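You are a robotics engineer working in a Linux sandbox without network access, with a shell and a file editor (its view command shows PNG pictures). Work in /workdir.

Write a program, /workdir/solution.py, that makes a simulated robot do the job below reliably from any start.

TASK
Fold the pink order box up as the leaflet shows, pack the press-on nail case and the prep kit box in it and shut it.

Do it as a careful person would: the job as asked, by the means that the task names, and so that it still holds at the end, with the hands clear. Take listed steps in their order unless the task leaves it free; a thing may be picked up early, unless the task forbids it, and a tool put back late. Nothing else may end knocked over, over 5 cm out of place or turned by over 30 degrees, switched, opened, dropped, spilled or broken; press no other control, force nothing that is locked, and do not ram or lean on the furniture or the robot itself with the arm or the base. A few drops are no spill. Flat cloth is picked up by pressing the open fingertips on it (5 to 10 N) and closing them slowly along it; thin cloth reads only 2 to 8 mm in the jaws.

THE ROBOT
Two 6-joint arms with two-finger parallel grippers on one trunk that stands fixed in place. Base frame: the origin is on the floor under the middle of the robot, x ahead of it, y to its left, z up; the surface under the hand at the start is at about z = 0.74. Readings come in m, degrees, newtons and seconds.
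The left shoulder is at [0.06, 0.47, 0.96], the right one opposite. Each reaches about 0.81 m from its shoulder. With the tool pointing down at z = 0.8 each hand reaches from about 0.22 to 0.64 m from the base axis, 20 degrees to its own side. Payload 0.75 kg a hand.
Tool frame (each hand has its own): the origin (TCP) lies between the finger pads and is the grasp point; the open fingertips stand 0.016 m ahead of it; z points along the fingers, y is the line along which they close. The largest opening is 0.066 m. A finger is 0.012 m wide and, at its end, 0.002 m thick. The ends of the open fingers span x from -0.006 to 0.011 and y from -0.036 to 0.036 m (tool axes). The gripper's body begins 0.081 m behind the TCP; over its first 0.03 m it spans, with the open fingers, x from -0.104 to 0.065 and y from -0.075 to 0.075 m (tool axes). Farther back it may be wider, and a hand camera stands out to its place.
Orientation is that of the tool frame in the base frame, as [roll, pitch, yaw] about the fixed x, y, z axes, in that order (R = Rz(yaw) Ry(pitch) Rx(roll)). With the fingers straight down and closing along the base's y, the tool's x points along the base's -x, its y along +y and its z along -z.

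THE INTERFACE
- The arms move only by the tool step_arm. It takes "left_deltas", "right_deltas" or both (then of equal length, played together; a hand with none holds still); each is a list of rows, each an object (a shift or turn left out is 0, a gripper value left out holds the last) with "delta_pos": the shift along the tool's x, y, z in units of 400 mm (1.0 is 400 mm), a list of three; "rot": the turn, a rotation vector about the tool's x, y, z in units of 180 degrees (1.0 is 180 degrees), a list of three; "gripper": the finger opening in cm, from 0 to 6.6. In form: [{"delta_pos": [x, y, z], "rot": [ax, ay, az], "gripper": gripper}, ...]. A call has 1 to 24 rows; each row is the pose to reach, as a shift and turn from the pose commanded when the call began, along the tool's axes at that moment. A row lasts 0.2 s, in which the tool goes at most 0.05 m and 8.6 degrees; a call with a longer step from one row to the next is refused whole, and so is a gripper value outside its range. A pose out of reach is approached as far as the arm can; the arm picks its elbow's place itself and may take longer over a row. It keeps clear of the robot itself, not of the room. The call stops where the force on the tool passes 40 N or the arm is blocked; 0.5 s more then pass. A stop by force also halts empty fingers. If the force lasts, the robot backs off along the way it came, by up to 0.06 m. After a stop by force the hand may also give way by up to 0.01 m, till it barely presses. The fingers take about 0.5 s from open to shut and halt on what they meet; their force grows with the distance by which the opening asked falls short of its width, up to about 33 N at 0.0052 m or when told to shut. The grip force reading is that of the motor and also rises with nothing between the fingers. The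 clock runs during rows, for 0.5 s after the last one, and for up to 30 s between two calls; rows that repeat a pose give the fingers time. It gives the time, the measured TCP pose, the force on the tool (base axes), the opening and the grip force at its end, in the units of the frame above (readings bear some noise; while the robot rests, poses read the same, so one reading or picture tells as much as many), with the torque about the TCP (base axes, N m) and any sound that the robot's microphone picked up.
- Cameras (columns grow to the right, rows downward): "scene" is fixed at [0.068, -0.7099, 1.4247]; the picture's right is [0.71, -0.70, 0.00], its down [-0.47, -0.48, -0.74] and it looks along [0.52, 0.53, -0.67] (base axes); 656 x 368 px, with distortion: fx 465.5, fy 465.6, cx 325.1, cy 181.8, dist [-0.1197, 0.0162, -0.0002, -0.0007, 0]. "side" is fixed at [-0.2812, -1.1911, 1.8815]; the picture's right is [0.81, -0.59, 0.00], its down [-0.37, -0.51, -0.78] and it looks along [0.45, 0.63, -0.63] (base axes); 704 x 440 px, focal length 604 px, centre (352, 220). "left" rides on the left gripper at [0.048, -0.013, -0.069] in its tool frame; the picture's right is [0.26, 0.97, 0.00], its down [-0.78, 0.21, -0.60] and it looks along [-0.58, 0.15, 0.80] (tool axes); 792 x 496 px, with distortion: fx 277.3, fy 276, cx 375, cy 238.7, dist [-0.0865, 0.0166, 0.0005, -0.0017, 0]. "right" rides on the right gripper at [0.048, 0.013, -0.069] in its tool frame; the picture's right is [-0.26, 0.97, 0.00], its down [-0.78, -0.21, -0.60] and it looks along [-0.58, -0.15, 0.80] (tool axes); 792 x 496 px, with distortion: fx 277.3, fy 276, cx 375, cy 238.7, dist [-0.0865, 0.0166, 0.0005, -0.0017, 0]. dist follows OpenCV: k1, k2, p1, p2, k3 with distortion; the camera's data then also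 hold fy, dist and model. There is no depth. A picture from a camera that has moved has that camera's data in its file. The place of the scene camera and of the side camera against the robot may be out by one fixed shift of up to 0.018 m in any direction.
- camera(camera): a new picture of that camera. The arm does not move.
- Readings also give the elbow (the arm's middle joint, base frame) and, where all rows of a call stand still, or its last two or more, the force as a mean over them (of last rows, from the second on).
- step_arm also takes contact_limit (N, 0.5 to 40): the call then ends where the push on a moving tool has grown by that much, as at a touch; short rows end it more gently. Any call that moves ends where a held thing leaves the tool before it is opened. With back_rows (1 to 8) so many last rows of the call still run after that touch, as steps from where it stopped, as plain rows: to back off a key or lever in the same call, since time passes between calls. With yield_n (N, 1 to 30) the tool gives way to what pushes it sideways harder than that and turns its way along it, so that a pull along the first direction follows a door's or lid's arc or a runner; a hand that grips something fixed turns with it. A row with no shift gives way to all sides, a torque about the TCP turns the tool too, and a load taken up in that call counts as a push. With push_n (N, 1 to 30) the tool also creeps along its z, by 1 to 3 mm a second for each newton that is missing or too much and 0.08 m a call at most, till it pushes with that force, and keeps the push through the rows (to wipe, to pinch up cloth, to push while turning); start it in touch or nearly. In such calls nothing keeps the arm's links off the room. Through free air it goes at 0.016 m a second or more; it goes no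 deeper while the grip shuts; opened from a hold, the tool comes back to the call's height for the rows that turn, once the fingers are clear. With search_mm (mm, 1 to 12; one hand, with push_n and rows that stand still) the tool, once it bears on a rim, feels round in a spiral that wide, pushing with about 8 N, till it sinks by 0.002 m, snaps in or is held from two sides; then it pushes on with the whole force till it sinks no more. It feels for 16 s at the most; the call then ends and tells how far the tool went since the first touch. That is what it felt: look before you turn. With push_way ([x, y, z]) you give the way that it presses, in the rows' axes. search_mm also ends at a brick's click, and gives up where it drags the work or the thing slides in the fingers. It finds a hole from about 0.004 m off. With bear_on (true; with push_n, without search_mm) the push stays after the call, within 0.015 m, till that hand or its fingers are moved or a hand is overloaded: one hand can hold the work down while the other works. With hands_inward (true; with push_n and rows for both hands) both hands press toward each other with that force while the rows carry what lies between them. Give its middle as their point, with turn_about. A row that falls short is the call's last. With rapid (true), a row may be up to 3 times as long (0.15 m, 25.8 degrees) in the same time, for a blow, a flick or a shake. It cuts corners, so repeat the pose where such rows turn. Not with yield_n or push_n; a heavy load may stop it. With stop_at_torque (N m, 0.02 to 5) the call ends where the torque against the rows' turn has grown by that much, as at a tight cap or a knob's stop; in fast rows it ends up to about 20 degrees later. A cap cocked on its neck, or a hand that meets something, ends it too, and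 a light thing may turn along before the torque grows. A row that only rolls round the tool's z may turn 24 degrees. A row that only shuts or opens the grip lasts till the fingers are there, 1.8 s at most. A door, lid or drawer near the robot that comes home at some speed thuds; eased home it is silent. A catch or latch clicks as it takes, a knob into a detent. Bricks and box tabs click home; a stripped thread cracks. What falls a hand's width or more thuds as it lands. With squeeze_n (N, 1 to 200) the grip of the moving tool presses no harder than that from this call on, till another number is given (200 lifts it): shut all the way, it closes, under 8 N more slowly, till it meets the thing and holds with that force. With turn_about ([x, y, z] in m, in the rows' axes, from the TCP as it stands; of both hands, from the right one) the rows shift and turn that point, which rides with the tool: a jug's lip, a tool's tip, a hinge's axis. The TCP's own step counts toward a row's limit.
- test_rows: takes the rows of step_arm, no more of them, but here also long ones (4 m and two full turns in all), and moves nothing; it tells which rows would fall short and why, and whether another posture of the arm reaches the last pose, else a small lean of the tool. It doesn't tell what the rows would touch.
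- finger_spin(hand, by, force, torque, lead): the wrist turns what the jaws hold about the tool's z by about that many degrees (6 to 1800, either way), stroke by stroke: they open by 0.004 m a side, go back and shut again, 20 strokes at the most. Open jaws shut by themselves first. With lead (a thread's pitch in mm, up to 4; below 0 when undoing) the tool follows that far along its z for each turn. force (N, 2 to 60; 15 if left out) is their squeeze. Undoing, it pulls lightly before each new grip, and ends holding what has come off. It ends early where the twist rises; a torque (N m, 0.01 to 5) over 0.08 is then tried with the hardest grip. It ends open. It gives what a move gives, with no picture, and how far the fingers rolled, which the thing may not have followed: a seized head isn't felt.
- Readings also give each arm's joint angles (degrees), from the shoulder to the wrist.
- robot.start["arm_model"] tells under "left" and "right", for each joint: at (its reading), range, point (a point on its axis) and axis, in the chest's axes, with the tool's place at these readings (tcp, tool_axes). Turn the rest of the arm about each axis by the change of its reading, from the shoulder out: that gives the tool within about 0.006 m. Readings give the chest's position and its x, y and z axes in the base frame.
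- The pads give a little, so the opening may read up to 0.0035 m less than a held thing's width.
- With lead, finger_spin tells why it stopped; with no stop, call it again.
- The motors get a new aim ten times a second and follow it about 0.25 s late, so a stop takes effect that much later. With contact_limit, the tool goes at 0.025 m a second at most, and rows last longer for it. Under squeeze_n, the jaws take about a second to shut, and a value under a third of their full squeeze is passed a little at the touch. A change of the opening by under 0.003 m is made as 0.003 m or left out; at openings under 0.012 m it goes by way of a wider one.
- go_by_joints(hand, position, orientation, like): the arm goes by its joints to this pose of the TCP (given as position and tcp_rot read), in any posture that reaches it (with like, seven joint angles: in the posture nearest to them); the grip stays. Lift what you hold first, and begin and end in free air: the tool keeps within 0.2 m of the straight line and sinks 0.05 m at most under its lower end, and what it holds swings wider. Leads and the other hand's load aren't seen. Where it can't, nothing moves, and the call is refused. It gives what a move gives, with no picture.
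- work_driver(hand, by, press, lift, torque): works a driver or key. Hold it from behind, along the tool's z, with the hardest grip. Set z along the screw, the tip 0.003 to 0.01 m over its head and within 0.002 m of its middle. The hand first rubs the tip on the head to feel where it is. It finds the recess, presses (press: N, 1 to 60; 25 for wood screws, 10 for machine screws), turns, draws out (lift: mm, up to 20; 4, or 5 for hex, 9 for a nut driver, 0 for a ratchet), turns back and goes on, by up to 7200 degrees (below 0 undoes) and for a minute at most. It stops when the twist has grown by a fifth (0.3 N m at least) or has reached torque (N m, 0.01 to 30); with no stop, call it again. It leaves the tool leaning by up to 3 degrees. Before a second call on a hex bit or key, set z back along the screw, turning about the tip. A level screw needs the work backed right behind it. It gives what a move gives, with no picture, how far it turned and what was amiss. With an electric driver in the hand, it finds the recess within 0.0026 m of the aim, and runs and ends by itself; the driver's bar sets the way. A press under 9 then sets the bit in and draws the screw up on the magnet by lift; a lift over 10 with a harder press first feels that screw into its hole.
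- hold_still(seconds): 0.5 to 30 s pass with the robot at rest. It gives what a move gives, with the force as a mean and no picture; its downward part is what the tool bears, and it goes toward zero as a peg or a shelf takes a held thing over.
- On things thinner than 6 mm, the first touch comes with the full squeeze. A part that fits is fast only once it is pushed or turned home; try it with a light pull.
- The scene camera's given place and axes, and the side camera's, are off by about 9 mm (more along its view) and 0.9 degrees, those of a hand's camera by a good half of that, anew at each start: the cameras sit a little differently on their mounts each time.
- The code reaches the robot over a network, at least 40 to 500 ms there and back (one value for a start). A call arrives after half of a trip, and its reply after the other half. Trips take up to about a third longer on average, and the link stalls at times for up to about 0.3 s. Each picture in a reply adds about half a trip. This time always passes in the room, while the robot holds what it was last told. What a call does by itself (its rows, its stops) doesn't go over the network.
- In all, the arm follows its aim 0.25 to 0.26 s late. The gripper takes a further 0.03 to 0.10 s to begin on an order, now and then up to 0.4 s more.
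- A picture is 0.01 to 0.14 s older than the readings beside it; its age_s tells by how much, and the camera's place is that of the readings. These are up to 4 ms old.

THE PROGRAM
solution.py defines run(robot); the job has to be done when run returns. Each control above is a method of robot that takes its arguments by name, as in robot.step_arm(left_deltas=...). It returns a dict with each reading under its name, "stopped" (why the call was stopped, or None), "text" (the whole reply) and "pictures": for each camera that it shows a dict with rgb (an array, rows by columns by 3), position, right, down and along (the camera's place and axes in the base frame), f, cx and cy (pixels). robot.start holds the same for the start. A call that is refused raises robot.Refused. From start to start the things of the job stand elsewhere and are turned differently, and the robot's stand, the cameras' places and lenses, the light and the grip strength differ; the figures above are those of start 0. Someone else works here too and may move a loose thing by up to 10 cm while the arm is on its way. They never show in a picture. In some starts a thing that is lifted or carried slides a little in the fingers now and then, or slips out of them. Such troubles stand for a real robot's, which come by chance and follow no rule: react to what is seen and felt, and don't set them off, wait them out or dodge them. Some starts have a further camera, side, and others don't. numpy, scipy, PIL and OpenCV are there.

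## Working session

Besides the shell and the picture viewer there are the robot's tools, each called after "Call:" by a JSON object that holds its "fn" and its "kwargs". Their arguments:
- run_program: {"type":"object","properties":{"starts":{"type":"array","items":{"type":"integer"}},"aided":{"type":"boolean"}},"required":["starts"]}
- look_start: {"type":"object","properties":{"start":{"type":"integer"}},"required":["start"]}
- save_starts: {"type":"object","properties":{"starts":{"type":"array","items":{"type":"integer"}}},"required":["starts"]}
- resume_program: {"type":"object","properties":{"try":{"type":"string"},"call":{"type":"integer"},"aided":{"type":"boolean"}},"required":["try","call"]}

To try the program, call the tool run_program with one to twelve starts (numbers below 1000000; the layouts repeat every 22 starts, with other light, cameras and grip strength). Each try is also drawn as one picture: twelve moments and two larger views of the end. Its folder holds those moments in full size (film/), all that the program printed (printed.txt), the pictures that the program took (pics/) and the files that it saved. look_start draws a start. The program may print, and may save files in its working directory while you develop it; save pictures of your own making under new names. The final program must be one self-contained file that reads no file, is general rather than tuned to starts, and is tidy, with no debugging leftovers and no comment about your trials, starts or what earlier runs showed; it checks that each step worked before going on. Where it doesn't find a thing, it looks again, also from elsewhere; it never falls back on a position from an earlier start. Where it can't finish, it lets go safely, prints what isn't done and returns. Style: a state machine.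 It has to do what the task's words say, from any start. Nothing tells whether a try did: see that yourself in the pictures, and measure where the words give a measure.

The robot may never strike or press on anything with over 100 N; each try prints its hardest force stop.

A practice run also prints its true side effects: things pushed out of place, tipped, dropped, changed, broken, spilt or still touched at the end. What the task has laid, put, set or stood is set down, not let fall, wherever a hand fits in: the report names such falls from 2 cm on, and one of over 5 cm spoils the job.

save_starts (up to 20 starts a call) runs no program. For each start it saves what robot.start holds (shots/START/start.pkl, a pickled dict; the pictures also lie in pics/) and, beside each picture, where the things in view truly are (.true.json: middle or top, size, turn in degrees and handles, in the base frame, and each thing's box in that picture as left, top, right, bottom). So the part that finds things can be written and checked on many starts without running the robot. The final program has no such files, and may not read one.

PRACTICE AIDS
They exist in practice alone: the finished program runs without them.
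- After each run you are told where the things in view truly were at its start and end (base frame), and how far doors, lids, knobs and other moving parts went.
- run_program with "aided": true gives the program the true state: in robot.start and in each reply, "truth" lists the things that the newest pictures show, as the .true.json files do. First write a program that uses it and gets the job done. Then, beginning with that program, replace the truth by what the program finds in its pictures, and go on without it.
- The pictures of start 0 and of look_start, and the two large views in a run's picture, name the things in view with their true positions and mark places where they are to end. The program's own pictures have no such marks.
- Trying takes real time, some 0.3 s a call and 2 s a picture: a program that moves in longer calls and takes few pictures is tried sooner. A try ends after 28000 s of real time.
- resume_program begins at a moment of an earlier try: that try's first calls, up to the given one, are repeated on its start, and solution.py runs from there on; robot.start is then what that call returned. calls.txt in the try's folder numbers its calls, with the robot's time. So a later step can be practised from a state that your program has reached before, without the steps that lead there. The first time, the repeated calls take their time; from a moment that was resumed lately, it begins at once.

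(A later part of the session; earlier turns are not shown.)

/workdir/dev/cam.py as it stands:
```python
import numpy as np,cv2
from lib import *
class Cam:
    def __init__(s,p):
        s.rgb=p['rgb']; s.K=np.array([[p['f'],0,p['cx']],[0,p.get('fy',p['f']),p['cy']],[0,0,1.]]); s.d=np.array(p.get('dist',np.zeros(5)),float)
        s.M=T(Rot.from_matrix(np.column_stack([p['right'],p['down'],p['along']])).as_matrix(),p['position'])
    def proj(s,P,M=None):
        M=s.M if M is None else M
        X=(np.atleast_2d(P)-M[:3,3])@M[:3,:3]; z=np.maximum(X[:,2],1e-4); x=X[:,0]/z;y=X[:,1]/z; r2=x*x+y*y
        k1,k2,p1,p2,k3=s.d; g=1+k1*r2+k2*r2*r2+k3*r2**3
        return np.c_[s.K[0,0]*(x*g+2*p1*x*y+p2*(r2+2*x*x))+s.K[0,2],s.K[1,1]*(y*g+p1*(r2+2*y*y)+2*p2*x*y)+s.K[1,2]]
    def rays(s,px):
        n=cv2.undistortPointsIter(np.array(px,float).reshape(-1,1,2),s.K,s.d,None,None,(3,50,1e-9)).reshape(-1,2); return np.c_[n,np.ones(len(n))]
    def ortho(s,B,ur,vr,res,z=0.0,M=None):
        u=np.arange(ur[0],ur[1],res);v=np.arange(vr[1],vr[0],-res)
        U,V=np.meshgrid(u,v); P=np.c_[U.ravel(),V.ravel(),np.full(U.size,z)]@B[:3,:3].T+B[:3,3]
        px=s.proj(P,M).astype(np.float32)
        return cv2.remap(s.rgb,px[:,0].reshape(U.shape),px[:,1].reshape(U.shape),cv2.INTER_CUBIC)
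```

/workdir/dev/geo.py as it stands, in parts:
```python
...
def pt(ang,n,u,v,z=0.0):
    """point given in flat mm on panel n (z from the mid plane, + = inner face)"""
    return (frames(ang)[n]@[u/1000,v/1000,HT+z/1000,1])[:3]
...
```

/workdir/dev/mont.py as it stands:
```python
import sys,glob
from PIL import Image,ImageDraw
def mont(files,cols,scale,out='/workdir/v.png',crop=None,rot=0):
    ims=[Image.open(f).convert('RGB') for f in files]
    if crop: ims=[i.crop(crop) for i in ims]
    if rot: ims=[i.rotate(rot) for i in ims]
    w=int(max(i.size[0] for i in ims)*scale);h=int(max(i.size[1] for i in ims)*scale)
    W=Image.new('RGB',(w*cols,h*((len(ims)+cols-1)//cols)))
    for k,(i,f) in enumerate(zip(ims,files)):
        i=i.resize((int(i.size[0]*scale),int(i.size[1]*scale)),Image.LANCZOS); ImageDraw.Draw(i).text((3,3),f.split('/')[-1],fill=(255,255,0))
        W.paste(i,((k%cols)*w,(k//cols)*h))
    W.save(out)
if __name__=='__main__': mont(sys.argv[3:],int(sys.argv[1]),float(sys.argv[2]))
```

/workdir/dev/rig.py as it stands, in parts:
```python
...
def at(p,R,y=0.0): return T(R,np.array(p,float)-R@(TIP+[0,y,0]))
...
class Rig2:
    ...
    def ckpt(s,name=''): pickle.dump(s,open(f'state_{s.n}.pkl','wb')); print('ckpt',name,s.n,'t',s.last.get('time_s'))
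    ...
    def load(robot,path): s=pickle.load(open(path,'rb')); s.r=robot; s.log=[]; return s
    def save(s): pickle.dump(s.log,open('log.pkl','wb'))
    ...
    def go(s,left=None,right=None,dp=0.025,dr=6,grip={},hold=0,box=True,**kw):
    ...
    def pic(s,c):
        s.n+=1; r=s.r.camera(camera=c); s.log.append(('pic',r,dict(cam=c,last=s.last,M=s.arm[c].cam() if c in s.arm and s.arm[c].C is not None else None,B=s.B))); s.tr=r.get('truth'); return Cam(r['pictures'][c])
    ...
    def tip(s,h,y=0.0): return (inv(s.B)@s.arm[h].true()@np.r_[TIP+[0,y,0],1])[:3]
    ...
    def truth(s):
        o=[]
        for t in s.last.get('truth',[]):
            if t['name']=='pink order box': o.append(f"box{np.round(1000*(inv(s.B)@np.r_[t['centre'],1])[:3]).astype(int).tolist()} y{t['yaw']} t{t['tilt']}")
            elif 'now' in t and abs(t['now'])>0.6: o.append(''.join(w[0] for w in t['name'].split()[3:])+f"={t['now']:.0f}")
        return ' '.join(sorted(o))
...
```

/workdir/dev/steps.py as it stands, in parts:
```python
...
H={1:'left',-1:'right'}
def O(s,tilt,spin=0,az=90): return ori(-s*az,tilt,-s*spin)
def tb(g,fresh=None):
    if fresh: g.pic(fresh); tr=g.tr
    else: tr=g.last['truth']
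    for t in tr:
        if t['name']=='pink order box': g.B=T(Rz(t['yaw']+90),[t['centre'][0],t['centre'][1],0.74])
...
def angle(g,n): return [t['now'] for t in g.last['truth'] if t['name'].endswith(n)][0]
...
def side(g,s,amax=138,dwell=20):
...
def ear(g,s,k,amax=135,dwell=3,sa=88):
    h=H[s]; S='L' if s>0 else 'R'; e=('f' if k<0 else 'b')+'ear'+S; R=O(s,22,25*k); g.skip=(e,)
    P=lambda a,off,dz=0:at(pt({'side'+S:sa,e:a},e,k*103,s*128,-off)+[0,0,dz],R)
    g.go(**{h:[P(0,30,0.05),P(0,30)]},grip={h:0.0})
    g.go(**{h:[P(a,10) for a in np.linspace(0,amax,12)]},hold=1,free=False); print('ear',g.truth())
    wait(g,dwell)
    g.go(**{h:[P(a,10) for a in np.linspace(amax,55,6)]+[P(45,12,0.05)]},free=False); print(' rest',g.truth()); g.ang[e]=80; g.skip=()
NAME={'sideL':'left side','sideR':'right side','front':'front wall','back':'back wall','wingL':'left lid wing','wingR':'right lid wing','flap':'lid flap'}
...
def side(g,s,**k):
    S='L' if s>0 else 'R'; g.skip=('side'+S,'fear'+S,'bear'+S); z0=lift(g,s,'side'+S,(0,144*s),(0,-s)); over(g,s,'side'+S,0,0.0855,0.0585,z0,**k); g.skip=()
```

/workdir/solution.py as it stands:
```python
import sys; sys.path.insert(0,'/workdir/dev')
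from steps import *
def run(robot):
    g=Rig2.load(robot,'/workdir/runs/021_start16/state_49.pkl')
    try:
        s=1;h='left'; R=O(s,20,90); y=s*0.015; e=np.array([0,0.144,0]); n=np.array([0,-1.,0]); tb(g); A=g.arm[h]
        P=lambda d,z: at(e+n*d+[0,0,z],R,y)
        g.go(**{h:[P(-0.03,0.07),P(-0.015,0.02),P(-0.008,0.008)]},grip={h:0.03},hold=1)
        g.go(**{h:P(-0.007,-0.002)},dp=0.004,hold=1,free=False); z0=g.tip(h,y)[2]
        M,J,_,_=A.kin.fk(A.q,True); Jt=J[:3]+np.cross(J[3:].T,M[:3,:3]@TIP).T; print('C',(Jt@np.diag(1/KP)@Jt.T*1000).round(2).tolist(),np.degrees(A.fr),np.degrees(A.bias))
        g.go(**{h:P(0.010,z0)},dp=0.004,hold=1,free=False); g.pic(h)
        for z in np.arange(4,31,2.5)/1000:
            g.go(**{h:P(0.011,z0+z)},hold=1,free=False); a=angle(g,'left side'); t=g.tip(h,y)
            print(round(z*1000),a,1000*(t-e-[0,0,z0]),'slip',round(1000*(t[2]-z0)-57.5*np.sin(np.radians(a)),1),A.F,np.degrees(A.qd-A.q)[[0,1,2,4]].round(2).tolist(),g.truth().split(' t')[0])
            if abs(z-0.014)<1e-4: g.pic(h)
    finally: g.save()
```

```bash
cd /workdir; cat dev/rig.py; cat dev/geo.py
```

```text
from lib import *
from cam import Cam
import blank, fing, os
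from scipy.optimize import least_squares
np.set_printoptions(precision=1,suppress=True,linewidth=200)
TIP=np.array([0.0035,0,0.016])
HANDS=('left','right')
KP=np.array([200,265,240,50,140,10.]); FR=np.radians([.18,1.08,.53,.15,.3,.15]); BI=np.radians([0,-.52,.08,0,0,0]); LEARN=np.radians([.08,.35,.2,0,.1,0])
def ori(az,tilt,spin=0): return Rz(az)@Ry(-tilt)@DOWN@Rz(spin)
def at(p,R,y=0.0): return T(R,np.array(p,float)-R@(TIP+[0,y,0]))
PRIOR=np.r_[np.radians([.7,.7,.9,1.2,1.5,3]),np.radians([.4,.7,.4]),[.0015,.0015,.002],np.radians([.4]*3),np.radians([.25]*3),[.002]*3]
MEAN=np.zeros(21); MEAN[6:9]=np.radians([.2,-.7,-.4])
class Arm:
    def __init__(s,start,h):
        s.h=h; s.kin=Kin(start,h); s.x=MEAN.copy(); s.C=None
        s.read(start); s.cmd=s.tcp.copy(); s.qd=s.q.copy(); s.sg=np.zeros(6)
        s.fr=np.radians([.18,1.08,.53,.15,.3,.15]); s.bias=np.radians([0,-.52,.08,0,0,0]); s.turn=s.q.copy()
    def read(s,r):
        s.tcp=T(rpy(r[s.h+'_tcp_rot']),r[s.h+'_position']); q=np.radians(np.array(r[s.h+'_joint angles'])[IDX])
        M,J,_,_=s.kin.fk(q,True); e=np.r_[s.tcp[:3,3]-M[:3,3],logR(s.tcp[:3,:3]@M[:3,:3].T)]; w=np.array([1e4]*3+[1.5e3]*3)
        s.q=q+np.linalg.lstsq(np.vstack([J*w[:,None],np.eye(6)*1e3]),np.r_[e*w,np.zeros(6)],rcond=None)[0]
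        s.w=r[s.h+'_gripper_width']; s.F=np.array(r[s.h+'_contact_force'])
    def true(s,q=None,x=None):
        q=s.q if q is None else q; x=s.x if x is None else x
        M,J,A,P=s.kin.fk(q,True); g=np.zeros(6)
        lev=lambda r,a: r[0]*a[1]-r[1]*a[0]
        g[1]=x[6]*lev(P[4]-P[1],A[1])/0.4; g[2]=x[7]*lev(P[4]-P[2],A[2])/0.3; g[4]=x[8]*lev(M[:3,2],A[4])
        W=s.kin.fk(q+x[:6]+g); W[:3,3]+=W[:3,:3]@x[9:12]; R=rv(x[15:18])
        return T(R,P[1]-R@P[1]+x[18:21])@W
    def cam(s,q=None,x=None):
        x=s.x if x is None else x; R=rv(x[12:15])
        return s.true(q,x)@T(R,TIP-R@TIP)@s.C
    def solve(s,G,q):
        q=np.array(q,float)
        for _ in range(40):
            M=s.true(q); J=s.kin.fk(q,True)[1]; e=np.r_[G[:3,3]-M[:3,3],logR(G[:3,:3]@M[:3,:3].T)]
            if np.abs(e).max()<2e-5: break
            d=J.T@np.linalg.solve(J@J.T+1e-5*np.eye(6),e); q+=d*min(1,0.3/np.abs(d).max())
        if np.abs(e).max()>2e-3 or (q<s.kin.rng[:,0]+0.02).any() or (q>s.kin.rng[:,1]-0.02).any() or q[2]<0.3: raise ValueError(f'unreachable {s.h} {np.degrees(q)} {np.abs(e).max()}')
        return q
    force=np.zeros(3); dq=np.zeros(6)
    def aim(s,G,F=np.zeros(3)):
        q=s.solve(G,s.qd); M,J,_,_=s.kin.fk(q,True); dq=J.T@np.r_[F,np.cross(M[:3,:3]@TIP,F)]/KP
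        s.sg=np.clip(s.sg+(q+dq-s.qd-s.dq)/np.radians(0.08),-1,1); s.qd=q; s.dq=dq; s.force=F
        s.qc=q+dq+s.sg*s.fr+s.bias
        return s.kin.fk(s.qc)
    def learn(s,q0):
        e=(s.qd-s.q)*(np.abs(s.sg)>0.99)*((s.q-q0)*s.sg>np.radians(0.1)); e=np.clip(e,-0.02,0.02)
        s.fr=np.clip(s.fr+0.25*e*s.sg,FR-LEARN,FR+LEARN); s.bias=np.clip(s.bias+0.25*e,BI-LEARN,BI+LEARN)
    def resync(s): s.force=np.zeros(3); s.dq=np.zeros(6); s.cmd=s.tcp.copy(); s.qd=s.q.copy(); s.sg=np.clip(-s.bias/(s.fr+1e-4),-1,1)
    def goal(s): return s.true(s.qd)
class Rig2:
    def __init__(s,robot):
        s.r=robot; s.last=robot.start; s.n=0; s.log=[]; s.arm={h:Arm(robot.start,h) for h in HANDS}; s.obs=[]; s.B=None
    def __getstate__(s): return {k:v for k,v in s.__dict__.items() if k not in('r','log')}
    def ckpt(s,name=''): pickle.dump(s,open(f'state_{s.n}.pkl','wb')); print('ckpt',name,s.n,'t',s.last.get('time_s'))
    @staticmethod
    def load(robot,path): s=pickle.load(open(path,'rb')); s.r=robot; s.log=[]; return s
    def save(s): pickle.dump(s.log,open('log.pkl','wb'))
    def rows(s,paths,grip={},free=True,**kw):
        n=max(len(p) for p in paths.values()); C={h:[s.arm[h].cmd] for h in paths}
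        for i in range(n):
            new={}
            for h,p in paths.items(): G=p[min(i,len(p)-1)]; new[h]=s.arm[h].aim(*G) if isinstance(G,tuple) else s.arm[h].aim(G)
            m=int(max(max(d/0.047,r/8.2) for d,r in(dist(C[h][-1],new[h]) for h in paths)))+1
            for h in paths: A=C[h][-1]; C[h]+=[interp(A,new[h],(j+1)/m) for j in range(m)]
        n=len(C[h])-1
        for a in range(0,n,24):
            args={}
            for h in paths:
                A=s.arm[h]; I=inv(A.cmd); R=[]
                for G in C[h][a+1:a+25]:
                    D=I@G; row={'delta_pos':(D[:3,3]/0.4).tolist(),'rot':(logR(D[:3,:3])/np.pi).tolist()}
                    if h in grip: row['gripper']=grip[h]*100
                    R.append(row)
                args[h+'_deltas']=R; A.cmd=G
            s.n+=1; s.last=s.r.step_arm(**args,**kw); q0={h:A.q for h,A in s.arm.items()}
            for A in s.arm.values(): A.read(s.last)
            s.log.append(('move',s.last,{h:(A.qd.copy(),A.sg.copy(),A.q.copy(),A.cmd.copy()) for h,A in s.arm.items()}))
            if s.last['stopped']:
                print('STOP',s.last['stopped'])
                for A in s.arm.values(): A.resync()
                return False
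            if free and a+24>=n:
                for h in paths: s.arm[h].learn(q0[h])
        return True
    def go(s,left=None,right=None,dp=0.025,dr=6,grip={},hold=0,box=True,**kw):
        P={}
        for h,G in(('left',left),('right',right)):
            if G is None: continue
            if not isinstance(G,list): G=[G]
            A=s.arm[h].goal();Fa=s.arm[h].force;P[h]=[]
            for B in G:
                B,F=B if isinstance(B,tuple) else (B,np.zeros(3)); F=np.array(F,float)
                if box: B=s.B@B; F=s.B[:3,:3]@F
                d,r=dist(A,B); n=max(1,int(np.ceil(max(d/dp,r/dr,np.linalg.norm(F-Fa)/4)))); P[h]+=[(interp(A,B,(i+1)/n),Fa+(F-Fa)*(i+1)/n) for i in range(n)];A=B;Fa=F
            P[h]+=[(A,Fa)]*hold
        return s.rows(P,grip,**kw)
    def settle(s,*hs,tol=0.8,n=2):
        for _ in range(n):
            P={}
            for h in hs:
                if np.linalg.norm(s.err(h))>tol: A=s.arm[h]; P[h]=[A.goal()]*2; A.qd=A.q.copy()
            if P: s.rows(P)
    def pic(s,c):
        s.n+=1; r=s.r.camera(camera=c); s.log.append(('pic',r,dict(cam=c,last=s.last,M=s.arm[c].cam() if c in s.arm and s.arm[c].C is not None else None,B=s.B))); s.tr=r.get('truth'); return Cam(r['pictures'][c])
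    def calib(s,h,c=None):
        A=s.arm[h]; c=c or s.pic(h)
        if A.C is None:
            A.C,inf=fing.finger_fit(c,inv(A.tcp)@c.M,A.w)
        M,inf=blank.fit(c,inv(s.B)@A.cam())
        if inf is None or inf['n']<0.5*inf['nok']: print('calib fail',h); return
        cov=np.linalg.inv(inf['H']/1.5**2+np.eye(6))+np.diag([5e-4**2]*3+[2e-3**2]*3)
        s.obs.append((h,A.q.copy(),s.B@M,np.linalg.inv(np.linalg.cholesky(cov))))
        e0=1000*((s.B@M@inv(A.cam())@A.true())[:3,3]-A.true()[:3,3])
        def f(z):
            x=MEAN+z*PRIOR; r=[z]
            for hh,q,W,S in s.obs:
                if hh==h: D=inv(W)@A.cam(q,x); r.append(S@np.r_[D[:3,3],logR(D[:3,:3])])
            return np.concatenate(r)
        A.x=MEAN+least_squares(f,(A.x-MEAN)/PRIOR,max_nfev=4).x*PRIOR
        print('calib',h,inf['n'],inf['nok'],'innov',e0)
    def tip(s,h,y=0.0): return (inv(s.B)@s.arm[h].true()@np.r_[TIP+[0,y,0],1])[:3]
    def err(s,h): A=s.arm[h]; return 1000*(inv(s.B)[:3,:3]@((A.true()-A.goal())@np.r_[TIP,1])[:3])
    def truth(s):
        o=[]
        for t in s.last.get('truth',[]):
            if t['name']=='pink order box': o.append(f"box{np.round(1000*(inv(s.B)@np.r_[t['centre'],1])[:3]).astype(int).tolist()} y{t['yaw']} t{t['tilt']}")
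            elif 'now' in t and abs(t['now'])>0.6: o.append(''.join(w[0] for w in t['name'].split()[3:])+f"={t['now']:.0f}")
        return ' '.join(sorted(o))
    def say(s,tag,h,y=0.0): print(tag,'tip',1000*s.tip(h,y),'err',s.err(h),'F',s.arm[h].F,s.truth())
from lib import *
import cv2
from scipy.spatial import ConvexHull
HT=0.00125
def _rect(u0,u1,v0,v1): return [(u0,v0),(u1,v0),(u1,v1),(u0,v1)]
# name: (parent, hinge point, outward direction, outline) in flat mm
PAN={'base':(None,None,None,_rect(-66.7,66.7,-86.5,86.5)),
 'front':('base',(-66.7,0),(-1,0),_rect(-123.6,-66.7,-89,89)),
 'top':('front',(-123.6,0),(-1,0),_rect(-130.3,-123.6,-84.5,84.5)),
 'inner':('top',(-130.3,0),(-1,0),[(-130.3,84.5),(-186,82),(-186,-82),(-130.3,-84.5)]),
 'back':('base',(66.7,0),(1,0),_rect(66.7,123.7,-87.5,87.5)),
 'lid':('back',(123.7,0),(1,0),_rect(123.7,246.9,-82,82)),
 'flap':('lid',(246.9,0),(1,0),[(246.9,-76),(294.5,-66),(294.5,66),(246.9,76)])}
for n,s in(('L',1),('R',-1)):
    m=lambda P:[(u,v*s) for u,v in P]
    PAN['side'+n]=('base',(0,86.5*s),(0,s),m(_rect(-63.3,63.3,86.5,144)))
    for e,k in(('f',-1),('b',1)):
        PAN[e+'ear'+n]=('side'+n,(63.3*k,0),(k,0),m([(63.3*k,90.5),(122.7*k,90.5),(122.7*k,132.8),(104*k,142.3),(63.3*k,142.3)]))
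    PAN['wing'+n]=('lid',(0,82*s),(0,s),m([(131.5,82),(134,94),(140,102),(158,117.5),(184,131),(222,131),(238,82)]))
def frames(ang):
    F={}
    for n,(p,h,d,o) in PAN.items():
        if p is None: F[n]=np.eye(4); continue
        R=rv(np.cross([d[0],d[1],0],[0,0,1.])*np.radians(ang.get(n,0))); c=np.array([h[0]/1000,h[1]/1000,HT])
        F[n]=F[p]@T(R,c-R@c)
    return F
def pt(ang,n,u,v,z=0.0):
    """point given in flat mm on panel n (z from the mid plane, + = inner face)"""
    return (frames(ang)[n]@[u/1000,v/1000,HT+z/1000,1])[:3]
def _box(x0,x1,y0,y1,z0,z1): return np.array([(x,y,z) for x in(x0,x1) for y in(y0,y1) for z in(z0,z1)],float)
def hand(w,h):
    w=w*500; P={}
    for n,s in(('f+',1),('f-',-1)):
        P[n]=np.array([(x,s*(w+y),z) for z,x0,x1,y0,y1 in((16,-1.35,8.3,-.44,1.8),(-10,-10.5,13.7,2,13),(-40,-21,21,3.5,23),(-55,-27,27,4,26),(-72,-22,22,4,26)) for x in(x0,x1) for y in(y0,y1)])
    P['rail']=_box(-28,28,-76,76,-102,-72); P['house']=_box(-42,26,-26,26,-200,-100); P['dummy']=_box(-115,-42,-26,26,-140,-92)
    c=13 if h=='right' else -13; P['cam']=_box(28,64,c-13,c+13,-92,-68)
    return {k:v/1000 for k,v in P.items()}
def _samp(V,st=0.004):
    H=ConvexHull(V); out=[V]
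    for a,b,c in V[H.simplices]:
        n=int(max(np.linalg.norm(b-a),np.linalg.norm(c-a))/st)+1; i,j=np.meshgrid(np.arange(n+1),np.arange(n+1)); k=i+j<=n
        out.append(a+np.outer(i[k]/n,b-a)+np.outer(j[k]/n,c-a))
    Q=np.vstack(out); return Q[np.unique(np.round(Q/st*1.5),axis=0,return_index=True)[1]],H.equations
_c={}
def hparts(w,h):
    k=(round(w,3),h)
    if k not in _c:
        _c[k]={}
        for n,V in hand(w,h).items():
            S,E=_samp(V,0.002 if n[0]=='f' else 0.005); _c[k][n]=(np.vstack([S,V]),E)
    return _c[k]
def sd(E,P): return (P@E[:,:3].T+E[:,3]).max(1)
_pe={n:ConvexHull(np.array([(u/1000,v/1000,z) for u,v in o for z in(0,2*HT)])).equations for n,(p,h,d,o) in PAN.items()}
def clear(ang,hands,B=None,lim=0.008,skip=()):
    """hands: {h:(pose in box frame,w)}; lists pairs closer than lim (mm)"""
    F=frames(ang); out={}
    W={h:{n:(S@M[:3,:3].T+M[:3,3],E,inv(M)) for n,(S,E) in hparts(w,h).items()} for h,(M,w) in hands.items()}
    for h in W:
        for n,(S,E,I) in W[h].items():
            out[h[0]+n,'table']=S[:,2].min()
            if B is not None:
                X=S@B[:3,:3].T+B[:3,3]; out[h[0]+n,'slab']=np.maximum(X[:,0]-0.172,X[:,2]-0.832).min()
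            if S[:,2].min()>0.25: continue
            for p,Fp in F.items(): out[h[0]+n,p]=sd(_pe[p],(S-Fp[:3,3])@Fp[:3,:3]).min()
    if len(W)==2:
        for n,(S,E,I) in W['left'].items():
            for m,(S2,E2,I2) in W['right'].items(): out['l'+n,'r'+m]=sd(E2,S@I2[:3,:3].T+I2[:3,3]).min()
    return {k:round(v*1000,1) for k,v in out.items() if v<lim and k[1] not in skip}
def draw(ang,hands,views=((0,0),(-90,0),(-90,90)),c=(0,0,0.07),sc=1000,size=(400,330),extra=()):
    polys=[]; F=frames(ang)
    for n,(p,h,d,o) in PAN.items(): polys.append((np.array([(F[n]@[u/1000,v/1000,HT,1])[:3] for u,v in o]),(230,140,160)))
    for h,(M,w) in hands.items():
        for n,V in hand(w,h).items():
            V=V@M[:3,:3].T+M[:3,3]
            for s in ConvexHull(V).simplices: polys.append((V[s],(90,160,90) if h=='left' else (90,120,200)))
    ims=[]
    for az,el in views:
        a,e=np.radians([az,el]); d=np.array([np.cos(a)*np.cos(e),np.sin(a)*np.cos(e),-np.sin(e)]) if az!=-90 else np.array([0,np.cos(e),-np.sin(e)]); r=np.array([np.sin(a),-np.cos(a),0]) if az!=-90 else np.array([1.,0,0]); dn=np.cross(d,r)
        im=np.full((size[1],size[0],3),255,np.uint8); Z=np.full(size[::-1],1e9); X,Y=np.meshgrid(np.arange(size[0]),np.arange(size[1]))
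        for P,col in polys:
            Q=P-c; px=np.c_[Q@r*sc+size[0]/2,Q@dn*sc+size[1]/2]; n=unit(np.cross(P[1]-P[0],P[2]-P[0])+1e-15); m=np.zeros(size[::-1],np.uint8)
            cv2.fillPoly(m,[np.round(px).astype(np.int32)],1); z=Q@d
            if abs(n@d)>0.05: k=np.linalg.lstsq(np.c_[px,np.ones(len(px))],z,rcond=None)[0]; D=np.clip(k[0]*X+k[1]*Y+k[2],z.min(),z.max())
            else: D=np.full(X.shape,z.min())
            if col[0]>200: cv2.polylines(m,[np.round(px).astype(np.int32)],True,2)
            k=(m>0)&(D<Z+1e-4); Z[k]=D[k]; im[k]=np.array(col)*(0.55+0.45*abs(n@unit(d+.4*dn+.3*r))); im[k&(m==2)]=(90,0,30)
        ims.append(im)
    return np.hstack(ims)
def show(rows): cv2.imwrite('/workdir/v.png',np.vstack(rows)[...,::-1])
```

```bash
cd /workdir; ls runs/023_start16 runs/023_start16/pics; cat runs/023_start16/printed.txt; cat shots/16/pics/*side.true.json | head -c 6000
```

```text
runs/023_start16:
calls.txt
film
film.png
log.pkl
pics
printed.txt
solution.py

runs/023_start16/pics:
068_side.json
068_side.png
073_left.json
073_left.png
079_left.json
079_left.png
C [[1.42, -0.04, 0.52], [-0.04, 1.12, -0.71], [0.52, -0.71, 1.06]] [0.2 1.  0.5 0.1 0.3 0.1] [-0.  -0.4  0.1  0.   0.   0. ]
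4 0.5 [ 0.9 -1.7  0.4] slip -0.1 [-3.7 12.8 -4.1] [0.63, -0.08, -0.47, -0.81] box[0, 0, 1] y-88.0
6 0.7 [ 0.9 -1.7  0.6] slip -0.1 [-3.7 11.4 -3.6] [0.62, -0.41, -0.42, -0.6] box[0, 0, 1] y-88.0
9 0.7 [ 1.  -1.5  0.5] slip -0.2 [-1.   8.9 -6.2] [0.64, -0.76, -0.43, -0.29] box[0, 0, 1] y-88.0
12 3.4 [ 0.7 -1.5  3. ] slip -0.4 [-0.9  8.5 -6.4] [0.6, -0.75, -0.45, -0.31] box[0, 0, 1] y-88.0
14 5.2 [ 0.9 -1.7  4.8] slip -0.4 [-0.5  9.7 -5.7] [0.61, -0.86, -0.39, -0.25] box[0, 0, 1] y-88.0
16 8.3 [ 0.7 -1.8  8. ] slip -0.3 [ 0.7  9.5 -7.2] [0.61, -0.78, -0.36, -0.42] box[0, 0, 1] y-88.0
19 10.8 [ 0.7 -2.2 10.5] slip -0.3 [ 0.3  5.6 -7.7] [0.61, -0.8, -0.35, -0.38] box[0, 0, 1] y-88.0
22 0.0 [-1.3 -8.6 19.1] slip 19.1 [-0.6  1.7 -4.6] [-0.01, -0.2, -0.1, -0.32] box[0, 0, 1] y-88.0
24 0.0 [ -1.1 -10.1  22.4] slip 22.4 [ 0.3  0.6 -6.1] [-0.06, -0.15, -0.06, -0.09] box[0, 0, 1] y-88.0
26 0.0 [ -1.1 -10.8  25.3] slip 25.3 [ 1.3 -0.8 -4.1] [-0.08, -0.13, -0.04, -0.02] box[0, 0, 1] y-88.0
29 0.0 [ -1.5 -10.3  27.7] slip 27.7 [ 0.3  0.9 -5. ] [-0.07, -0.12, -0.05, -0.18] box[0, 0, 1] y-88.0
{"time_s": 0.0, "things": [{"name": "pink order box", "centre": [0.321, -0.055, 0.741], "size": [0.173, 0.133, 0.003], "yaw": -88.0, "tilt": 0, "foot_top_z": [0.74, 0.743], "box": [307, 244, 427, 361]}, {"name": "press-on nail case", "centre": [0.287, 0.24, 0.754], "size": [0.112, 0.052, 0.015], "yaw": -87.0, "tilt": 0, "foot_top_z": [0.746, 0.761], "box": [221, 175, 281, 227]}, {"name": "pink order box inside", "top": [0.323, -0.055, 0.743], "size": [0.146, 0.096], "yaw": -88.0}, {"name": "prep kit box", "centre": [0.361, 0.24, 0.754], "size": [0.09, 0.042, 0.016], "yaw": -95.0, "tilt": 0, "foot_top_z": [0.746, 0.761], "box": [261, 159, 305, 202]}, {"name": "pink order box back wall", "centre": [0.416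, -0.052, 0.741], "moves": "turns", "axis": [0.03, -1.0, 0.0], "pivot": [0.388, -0.053, 0.741], "now": -0.0, "shut_open": [90.0, 0.0], "box": [365, 226, 445, 296]}, {"name": "pink order box right side", "centre": [0.325, -0.17, 0.741], "moves": "turns", "axis": [-1.0, -0.03, 0.0], "pivot": [0.324, -0.141, 0.741], "now": -0.0, "shut_open": [90.0, 0.0], "box": [382, 327, 433, 386]}, {"name": "pink order box right back ear", "centre": [0.417, -0.167, 0.741], "handles": [[0.44, -0.162, 0.741]], "moves": "turns", "axis": [0.03, -1.0, 0.0], "pivot": [0.388, -0.168, 0.741], "now": 0.0, "shut_open": [90.0, 0.0]}, {"name": "pink order box front wall", "centre": [0.226, -0.058, 0.741], "moves": "turns", "axis": [-0.03, 1.0, 0.0], "pivot": [0.254, -0.057, 0.741], "now": -0.0, "shut_open": [90.0, 0.0], "box": [283, 289, 381, 385]}, {"name": "pink order box right front ear", "centre": [0.232, -0.173, 0.741], "handles": [[0.209, -0.169, 0.741]], "moves": "turns", "axis": [-0.03, 1.0, 0.0], "pivot": [0.262, -0.172, 0.741], "now": -0.0, "shut_open": [90.0, 0.0], "box": [356, 361, 408, 407]}, {"name": "pink order box left side", "centre": [0.317, 0.06, 0.741], "moves": "turns", "axis": [1.0, 0.03, 0.0], "pivot": [0.318, 0.032, 0.741], "now": -0.0, "shut_open": [90.0, 0.0], "box": [287, 226, 364, 287]}, {"name": "pink order box wall top", "centre": [0.194, -0.059, 0.741], "moves": "turns", "axis": [-0.03, 1.0, 0.0], "pivot": [0.197, -0.059, 0.741], "now": -0.0, "shut_open": [90.0, 0.0]}, {"name": "pink order box left back ear", "centre": [0.41, 0.063, 0.741], "handles": [[0.433, 0.053, 0.741]], "moves": "turns", "axis": [0.03, -1.0, 0.0], "pivot": [0.38, 0.063, 0.741], "now": 0.0, "shut_open": [90.0, 0.0], "box": [343, 212, 386, 244]}, {"name": "pink order box lid", "centre": [0.506, -0.049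, 0.741], "moves": "turns", "axis": [0.03, -1.0, 0.0], "pivot": [0.445, -0.051, 0.741], "now": -0.0, "shut_open": [90.0, 0.0], "box": [390, 201, 449, 272]}, {"name": "pink order box inner wall", "centre": [0.162, -0.06, 0.741], "handles": [[0.142, -0.06, 0.741]], "moves": "turns", "axis": [-0.03, 1.0, 0.0], "pivot": [0.191, -0.059, 0.741], "now": -0.0, "shut_open": [90.0, 0.0]}, {"name": "pink order box left front ear", "centre": [0.225, 0.057, 0.741], "handles": [[0.203, 0.045, 0.741]], "moves": "turns", "axis": [-0.03, 1.0, 0.0], "pivot": [0.254, 0.059, 0.741], "now": -0.0, "shut_open": [90.0, 0.0], "box": [266, 267, 307, 305]}, {"name": "pink order box right lid wing", "centre": [0.512, -0.152, 0.741], "handles": [[0.527, -0.171, 0.741]], "moves": "turns", "axis": [-1.0, -0.03, 0.0], "pivot": [0.509, -0.131, 0.741], "now": 0.0, "shut_open": [90.0, 0.0]}]}
```

View /workdir/start0/pics/000_scene.png

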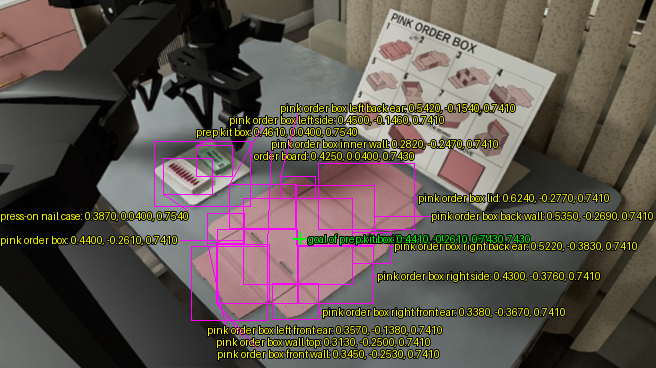

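```bash
cd /workdir; python3 dev/mont.py 2 1.0 runs/023_start16/pics/073_left.png runs/023_start16/pics/079_left.png; cat dev/lib.py; cat dev/cam.py; cat dev/dry.py
```

```text
import numpy as np, pickle, time
from scipy.spatial.transform import Rotation as Rot
def rpy(a): return Rot.from_euler('xyz',a,degrees=True).as_matrix()
def rv(v): return Rot.from_rotvec(v).as_matrix()
def logR(R): return Rot.from_matrix(R).as_rotvec()
def unit(v): v=np.array(v,float); return v/np.linalg.norm(v)
def T(R=None,p=None):
    M=np.eye(4)
    if R is not None: M[:3,:3]=R
    if p is not None: M[:3,3]=p
    return M
def inv(M): return T(M[:3,:3].T,-M[:3,:3].T@M[:3,3])
def toolR(z,x):
    z=unit(z); x=np.array(x,float); x=unit(x-z*(x@z)); return np.column_stack([x,np.cross(z,x),z])
def Rz(d): return rv([0,0,np.radians(d)])
def Ry(d): return rv([0,np.radians(d),0])
def Rx(d): return rv([np.radians(d),0,0])
DOWN=toolR([0,0,-1],[-1,0,0])
IDX=[0,1,3,4,5,6]
def skew(a): return np.array([[0,-a[2],a[1]],[a[2],0,-a[0]],[-a[1],a[0],0]])
class Kin:
    def __init__(s,start,side):
        m=start['arm_model'][side]
        C=T(np.array(start['chest axes']).T,start['chest position'])
        s.at=np.radians(np.array(m['at'])[IDX]); s.rng=np.radians(np.array(m['range'])[IDX])
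        s.pt=[C[:3,:3]@m['point'][i]+C[:3,3] for i in IDX]
        s.ax=[unit(C[:3,:3]@m['axis'][i]) for i in IDX]
        s.K=[skew(a) for a in s.ax]; s.K2=[k@k for k in s.K]
        s.M=C@T(Rot.from_matrix(np.array(m['tool_axes']).T).as_matrix(),m['tcp'])
    def fk(s,q,jac=False):
        R=np.eye(3);p=np.zeros(3);A=[];P=[]
        for i in range(6):
            A.append(R@s.ax[i]);P.append(R@s.pt[i]+p)
            d=q[i]-s.at[i]; r=np.eye(3)+np.sin(d)*s.K[i]+(1-np.cos(d))*s.K2[i]
            p=p+R@(s.pt[i]-r@s.pt[i]); R=R@r
        M=T(R,p)@s.M
        if not jac: return M
        A=np.array(A);P=np.array(P)
        return M,np.vstack([np.cross(A,M[:3,3]-P).T,A.T]),A,P
    def ik(s,G,q):
        q=np.array(q,float)
        for _ in range(60):
            M,J,_,_=s.fk(q,True)
            e=np.r_[G[:3,3]-M[:3,3],logR(G[:3,:3]@M[:3,:3].T)]
            if np.abs(e).max()<1e-6: break
            d=J.T@np.linalg.solve(J@J.T+1e-5*np.eye(6),e)
            q+=d*min(1,0.3/np.abs(d).max())
        return q,np.abs(e).max()
def interp(A,B,f):
    return T(A[:3,:3]@rv(logR(A[:3,:3].T@B[:3,:3])*f),A[:3,3]+(B[:3,3]-A[:3,3])*f)
def dist(A,B): return np.linalg.norm(A[:3,3]-B[:3,3]),np.degrees(np.linalg.norm(logR(A[:3,:3].T@B[:3,:3])))
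class Rig:
    def __init__(s,robot):
        s.r=robot; s.last=robot.start; s.log=[]
        s.cmd={h:s.pose(h) for h in('left','right')}
        s.kin={h:Kin(robot.start,h) for h in('left','right')} if 'arm_model' in robot.start else None
        s.log.append(('start',{k:v for k,v in robot.start.items()},None))
    def pose(s,h): return T(rpy(s.last[h+'_tcp_rot']),s.last[h+'_position'])
    def q(s,h): return np.radians(np.array(s.last[h+'_joint angles'])[IDX])
    def rows(s,paths,grip={},**kw):
        n=max(len(p) for p in paths.values())
        for a in range(0,n,24):
            args={}
            for h,p in paths.items():
                p=(list(p)+[p[-1]]*n)[:n][a:a+24]; I=inv(s.cmd[h]); R=[]
                for G in p:
                    D=I@G; row={'delta_pos':(D[:3,3]/0.4).tolist(),'rot':(logR(D[:3,:3])/np.pi).tolist()}
                    if h in grip: row['gripper']=grip[h]*100
                    R.append(row)
                args[h+'_deltas']=R; s.cmd[h]=p[-1].copy()
            s.last=s.r.step_arm(**args,**kw)
            s.log.append(('move',s.last,{h:c.copy() for h,c in s.cmd.items()}))
            if s.last['stopped']: print('STOP',s.last['stopped']); return False
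        return True
    def line(s,A,B,dp=0.03,dr=7):
        d,r=dist(A,B); n=max(1,int(np.ceil(max(d/dp,r/dr))))
        return [interp(A,B,(i+1)/n) for i in range(n)]
    def go(s,left=None,right=None,dp=0.03,dr=7,grip={},hold=0,**kw):
        P={}
        for h,G in(('left',left),('right',right)):
            if G is None: continue
            if not isinstance(G,list): G=[G]
            A=s.cmd[h];P[h]=[]
            for B in G: P[h]+=s.line(A,B,dp,dr);A=B
            P[h]+=[A]*hold
        return s.rows(P,grip,**kw)
    def pic(s,c):
        r=s.r.camera(camera=c); s.log.append(('pic',r,dict(cam=c,last=s.last))); return r
    def save(s): pickle.dump(s.log,open('log.pkl','wb'))
import numpy as np,cv2
from lib import *
class Cam:
    def __init__(s,p):
        s.rgb=p['rgb']; s.K=np.array([[p['f'],0,p['cx']],[0,p.get('fy',p['f']),p['cy']],[0,0,1.]]); s.d=np.array(p.get('dist',np.zeros(5)),float)
        s.M=T(Rot.from_matrix(np.column_stack([p['right'],p['down'],p['along']])).as_matrix(),p['position'])
    def proj(s,P,M=None):
        M=s.M if M is None else M
        X=(np.atleast_2d(P)-M[:3,3])@M[:3,:3]; z=np.maximum(X[:,2],1e-4); x=X[:,0]/z;y=X[:,1]/z; r2=x*x+y*y
        k1,k2,p1,p2,k3=s.d; g=1+k1*r2+k2*r2*r2+k3*r2**3
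        return np.c_[s.K[0,0]*(x*g+2*p1*x*y+p2*(r2+2*x*x))+s.K[0,2],s.K[1,1]*(y*g+p1*(r2+2*y*y)+2*p2*x*y)+s.K[1,2]]
    def rays(s,px):
        n=cv2.undistortPointsIter(np.array(px,float).reshape(-1,1,2),s.K,s.d,None,None,(3,50,1e-9)).reshape(-1,2); return np.c_[n,np.ones(len(n))]
    def ortho(s,B,ur,vr,res,z=0.0,M=None):
        u=np.arange(ur[0],ur[1],res);v=np.arange(vr[1],vr[0],-res)
        U,V=np.meshgrid(u,v); P=np.c_[U.ravel(),V.ravel(),np.full(U.size,z)]@B[:3,:3].T+B[:3,3]
        px=s.proj(P,M).astype(np.float32)
        return cv2.remap(s.rgb,px[:,0].reshape(U.shape),px[:,1].reshape(U.shape),cv2.INTER_CUBIC)
"""dry run of solution.run: perfect tracking, reports clearances"""
import sys; sys.path.insert(0,'/workdir/dev'); sys.path.insert(0,'/workdir')
import rig,geo,steps,builtins,traceback
from rig import *
worst={}; snaps=[]
def rows(s,paths,grip={},free=True,**kw):
    n=max(len(p) for p in paths.values()); tag=[f.name+str(f.lineno) for f in traceback.extract_stack() if f.filename.endswith(('steps.py','solution.py'))]; tag='/'.join(tag)
    for h,w in grip.items(): s.arm[h].w=w
    for i in range(n):
        for h,p in paths.items():
            A=s.arm[h]
            try: A.aim(*p[min(i,len(p)-1)]); A.q=A.qd.copy()
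            except ValueError as e: worst.setdefault(tag,{})['IK',h]=-1
        if i%2==0 or i==n-1:
            hs={h:(inv(s.B)@A.true(),A.w) for h,A in s.arm.items()}
            for k,v in geo.clear(s.ang,hs,s.B,lim=0.005,skip=getattr(s,'skip',())).items():
                if k[0][1]=='f' and k[1] in('table','base'): continue
                d=worst.setdefault(tag,{}); d[k]=min(d.get(k,99),v)
    snaps.append((tag,dict(s.ang),hs)); return True
Rig2.rows=rows; Rig2.pic=lambda s,c:None; Rig2.ckpt=lambda s,n='':None; Rig2.save=lambda s:None; steps.tb=lambda *a:None; steps.angle=lambda *a:0; steps.wait=lambda *a:None
_p=print; builtins.print=lambda *a,**k:None
import solution; solution.run(None); builtins.print=_p
for t,d in worst.items(): print(t,' '.join(f'{a}:{b}={v:.0f}' for (a,b),v in d.items()))
if len(sys.argv)>1: geo.show([geo.draw(a,h) for t,a,h in snaps if any(t.endswith(x) for x in sys.argv[1:])][:4])
```

View /workdir/v.png

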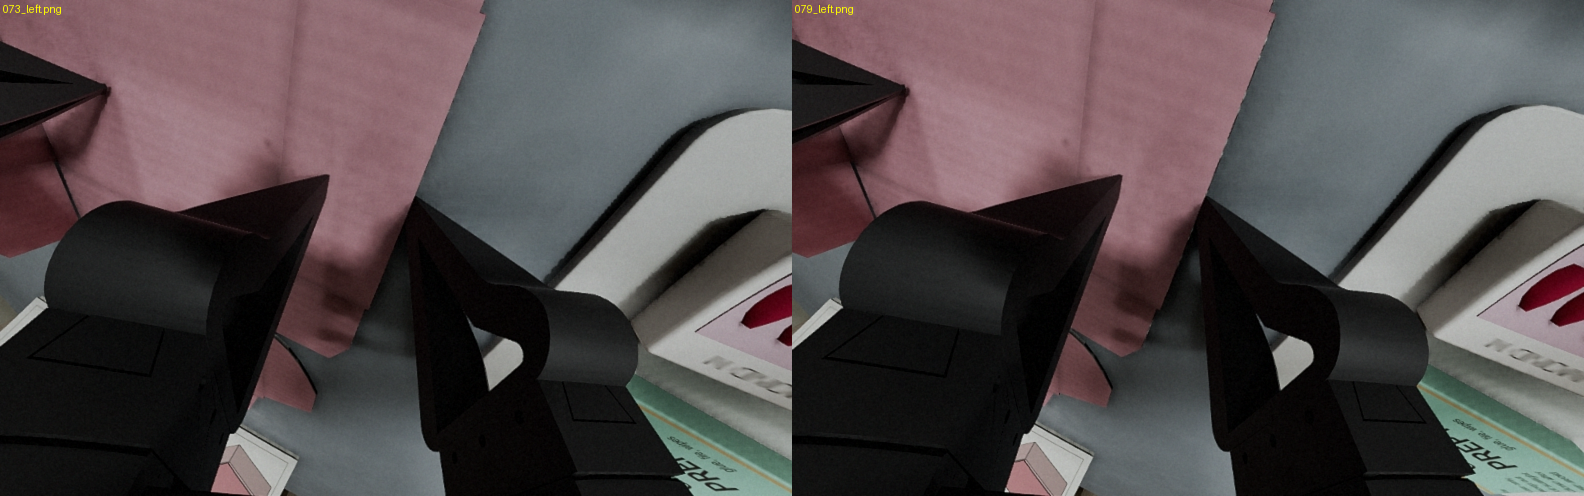

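```bash
cd /workdir; cat > solution.py <<'E'
import sys; sys.path.insert(0,'/workdir/dev')
from steps import *
def trial(g,s,tilt,p,u=0.0,zm=27,az=90,w=0.03):
    h=H[s]; R=O(s,tilt,90,az); y=s*w/2; e=np.array([u,0.144*s,0]); n=np.array([0,-1.*s,0]); tb(g); A=g.arm[h]; nm=NAME['side'+h[0].upper()]
    P=lambda d,z: at(e+n*d+[0,0,z],R,y)
    g.go(**{h:[P(-0.015,0.03),P(-0.008,0.008)]},grip={h:w},hold=1)
    g.go(**{h:P(-0.007,-0.002)},dp=0.004,hold=1,free=False); z0=g.tip(h,y)[2]
    g.go(**{h:P(p,z0)},dp=0.004,hold=1,free=False); o=[]; t=g.tip(h,y); o.append(f'z0 {z0*1000:.1f} d {(t-e)@n*1000:.1f} z {t[2]*1000:.1f}|')
    for z in np.arange(9,zm+0.1,3)/1000:
        g.go(**{h:P(p,z0+z)},dp=0.003,free=False); a=angle(g,nm); t=g.tip(h,y); sl=1000*(t[2]-z0)-57.5*np.sin(np.radians(a))
        o.append(f'{a:.0f}({sl:.1f},{(t-e)@n*1000:.1f})')
        if sl>4: break
    g.go(**{h:[P(-0.003,t[2]),P(-0.015,t[2])]},dp=0.006,free=False)
    print(tilt,p,*o,'rest',angle(g,nm),g.truth().split(' t')[0]); return z0,angle(g,nm)
def run(robot):
    g=Rig2.load(robot,'/workdir/runs/021_start16/state_49.pkl')
    try:
        for tilt,p in((20,0.007),(8,0.011),(20,0.016),(8,0.016)):
            z0,a=trial(g,1,tilt,p,zm=24+p*500)
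    finally: g.save()
E
python3 dev/dry.py 2>&1 | tail -8
```

```text
run19/trial8 lf+:sideL=-1 lf-:sideL=-0
run19/trial10 lf+:sideL=-1 lf-:sideL=3
run19/trial13 lf+:sideL=4
run19/trial7 lf-:sideL=-0
```

Call:
{"fn": "resume_program", "kwargs": {"try": "runs/021_start16", "call": 49, "aided": true}}

```text
start 16: the program ran to its end; ended at 184 s after 39 calls; force stops 0; side effects: order box is still touched; picture: runs/024_start16/film.png
truly, at the start (base frame, m): pink order box middle [0.321, -0.055, 0.741], turned -88.0 degrees; press-on nail case middle [0.287, 0.24, 0.754], turned -87.0 degrees; pink order box inside top [0.323, -0.055, 0.743], turned -88.0 degrees; prep kit box middle [0.361, 0.24, 0.754], turned -95.0 degrees; pink order box back wall middle [0.416, -0.052, 0.741], turned to -0.0 degrees (shut 90.0, open 0.0); pink order box right side middle [0.325, -0.17, 0.741], turned to -0.0 degrees (shut 90.0, open 0.0); pink order box right back ear middle [0.417, -0.167, 0.741], turned to 0.0 degrees (shut 90.0, open 0.0); pink order box front wall middle [0.226, -0.058, 0.741], turned to -0.0 degrees (shut 90.0, open 0.0); pink order box right front ear middle [0.232, -0.173, 0.741], turned to -0.0 degrees (shut 90.0, open 0.0); pink order box left side middle [0.317, 0.06, 0.741], turned to -0.0 degrees (shut 90.0, open 0.0); pink order box wall top middle [0.194, -0.059, 0.741], turned to -0.0 degrees (shut 90.0, open 0.0); pink order box left back ear middle [0.41, 0.063, 0.741], turned to 0.0 degrees (shut 90.0, open 0.0); pink order box lid middle [0.506, -0.049, 0.741], turned to -0.0 degrees (shut 90.0, open 0.0); pink order box inner wall middle [0.162, -0.06, 0.741], turned to -0.0 degrees (shut 90.0, open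 0.0); pink order box left front ear middle [0.225, 0.057, 0.741], turned to -0.0 degrees (shut 90.0, open 0.0); pink order box right lid wing middle [0.512, -0.152, 0.741], turned to 0.0 degrees (shut 90.0, open 0.0)
truly, at the end (base frame, m): pink order box middle [0.318, -0.053, 0.741], turned -89.0 degrees; press-on nail case middle [0.287, 0.24, 0.754], turned -87.0 degrees; pink order box inside top [0.32, -0.053, 0.743], turned -89.0 degrees; prep kit box middle [0.361, 0.24, 0.754], turned -95.0 degrees; pink order box left side middle [0.315, 0.063, 0.743], turned to 2.4 degrees (shut 90.0, open 0.0); pink order box right side middle [0.32, -0.142, 0.77], turned to 83.2 degrees (shut 90.0, open 0.0); pink order box back wall middle [0.413, -0.05, 0.741], turned to 0.0 degrees (shut 90.0, open 0.0); pink order box front wall middle [0.223, -0.055, 0.742], turned to 0.0 degrees (shut 90.0, open 0.0); pink order box left back ear middle [0.408, 0.065, 0.743], turned to 0.0 degrees (shut 90.0, open 0.0); pink order box left front ear middle [0.222, 0.06, 0.743], turned to 0.0 degrees (shut 90.0, open 0.0); pink order box right back ear middle [0.413, -0.14, 0.77], turned to -0.4 degrees (shut 90.0, open 0.0); pink order box right front ear middle [0.228, -0.145, 0.77], turned to -0.4 degrees (shut 90.0, open 0.0); pink order box wall top middle [0.191, -0.056, 0.742], turned to -0.0 degrees (shut 90.0, open 0.0); order board middle [0.325, 0.24, 0.743], turned -90.0 degrees; pink order box inner wall middle [0.159, -0.057, 0.742], turned to -0.0 degrees (shut 90.0, open 0.0); pink order box lid middle [0.503, -0.048, 0.741], turned to -0.0 degrees (shut 90.0, open 0.0)
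truly, parts that move: pink order box back wall turns from 90 (shut) to 0 (open) degrees: -0 at the start, -0 to -0 on the way, 0 at the end; pink order box right side turns from 90 (shut) to 0 (open) degrees: -0 at the start, -0 to 83.2 on the way, 83.2 at the end; pink order box right back ear turns from 90 (shut) to 0 (open) degrees: 0 at the start, -0.4 to 0 on the way, -0.4 at the end; pink order box front wall turns from 90 (shut) to 0 (open) degrees: -0 at the start, -0 to -0 on the way, 0 at the end; pink order box right front ear turns from 90 (shut) to 0 (open) degrees: -0 at the start, -0.4 to -0 on the way, -0.4 at the end; pink order box left side turns from 90 (shut) to 0 (open) degrees: -0 at the start, -0 to 17.9 on the way, 2.4 at the end; pink order box wall top turns from 90 (shut) to 0 (open) degrees: -0 at the start, -0 to -0 on the way, -0 at the end; pink order box left back ear turns from 90 (shut) to 0 (open) degrees: 0 at the start, 0 to 0 on the way, 0 at the end
20 0.007 z0 2.2 d 0.9 z 2.3| 4(-0.2,1.2) 6(-0.3,0.9) 0(9.8,2.2) rest 0.1 box[0, 0, 1] y-88.0
8 0.011 z0 1.8 d 2.1 z 1.6| 1(-0.3,1.7) 4(-0.2,1.8) 7(-0.4,1.9) 10(-0.6,2.1) 0(17.9,7.6) rest 0.0 box[0, 0, 1] y-88.0
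20 0.016 z0 2.3 d 3.7 z 2.7| 0(0.2,2.9) 2(-0.1,2.6) 5(-0.0,2.6) 8(-0.2,2.8) 11(-0.2,3.4) 15(-0.3,4.2) 0(24.6,13.5) rest 0.1 box[0, -1, 1] y-88.0
8 0.016 z0 1.9 d 2.9 z 1.7| 0(-0.4,2.1) 0(-0.4,2.0) 4(-0.5,2.0) 7(-0.5,2.0) 11(-0.8,2.6) 14(-0.8,3.0) 18(-0.5,3.8) 2(24.1,12.2) rest 2.4 box[0, -1, 1] y-89.0
```

```bash
cd /workdir; cat >> dev/steps.py <<'E'
def lift(g,s,pan,E,n,N=15,amax=26,tilt=10,az=90):
    h=H[s]; R=O(s,tilt,90,az); y=s*0.015; e=np.array([E[0],E[1],0])/1000; n=np.array([n[0],n[1],0.]); tb(g); Z=np.array([0,0,1.])
    P=lambda d,z: at(e+n*d+[0,0,z],R,y)
    g.go(**{h:[P(-0.025,0.07),P(-0.015,0.02),P(-0.008,0.008)]},grip={h:0.03},hold=1)
    g.go(**{h:P(-0.007,-0.002)},dp=0.004,hold=1,free=False); q=g.tip(h,y); z0=max(q[2],0.001); o=[f'{(q-e)@n*1000:.1f} z{z0*1000:.1f}']
    g.go(**{h:P(0.010,z0)},dp=0.004,hold=1,free=False); q=g.tip(h,y); d=(q-e)@n; o+=[f'{d*1000:.1f} z{q[2]*1000:.1f}|']
    arc=lambda a:pt({pan:a},pan,*E)+Z*(z0-0.00125)+n*d
    W=lambda a,N,dz=0:(at(arc(a)+Z*dz,R,y),N*(n*np.cos(np.radians(a))-Z*np.sin(np.radians(a))))
    g.go(**{h:[(P(0.007,z0-0.001),n*N/2),W(0,N,-0.002)]},dp=0.004,free=False)
    for a in (amax*0.45,amax*0.8,amax):
        g.go(**{h:W(a,N)},dp=0.0025,free=False); r=g.tip(h,y)-arc(a); o.append(f'{angle(g,NAME[pan]):.0f}({r@n*1000:.1f},{r[2]*1000:.1f})')
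    g.go(**{h:[W(amax,0),at(arc(amax)-n*0.015,R,y)]},dp=0.006,free=False)
    print(pan,h[0],*o,'rest',angle(g,NAME[pan]),g.truth().split(' t')[0])
    return z0
E
cat > solution.py <<'E'
import sys; sys.path.insert(0,'/workdir/dev')
from steps import *
def run(robot):
    g=Rig2.load(robot,'/workdir/runs/021_start16/state_49.pkl')
    try:
        side(g,1); g.ckpt('sides')
        if angle(g,'left side')<60 and g.r: return
        ear(g,1,-1); ear(g,1,1); g.ckpt('left ears'); g.pic('side')
    finally: g.save()
E
python3 dev/dry.py 2>&1 | tail -12
```

```text
(no output)
```

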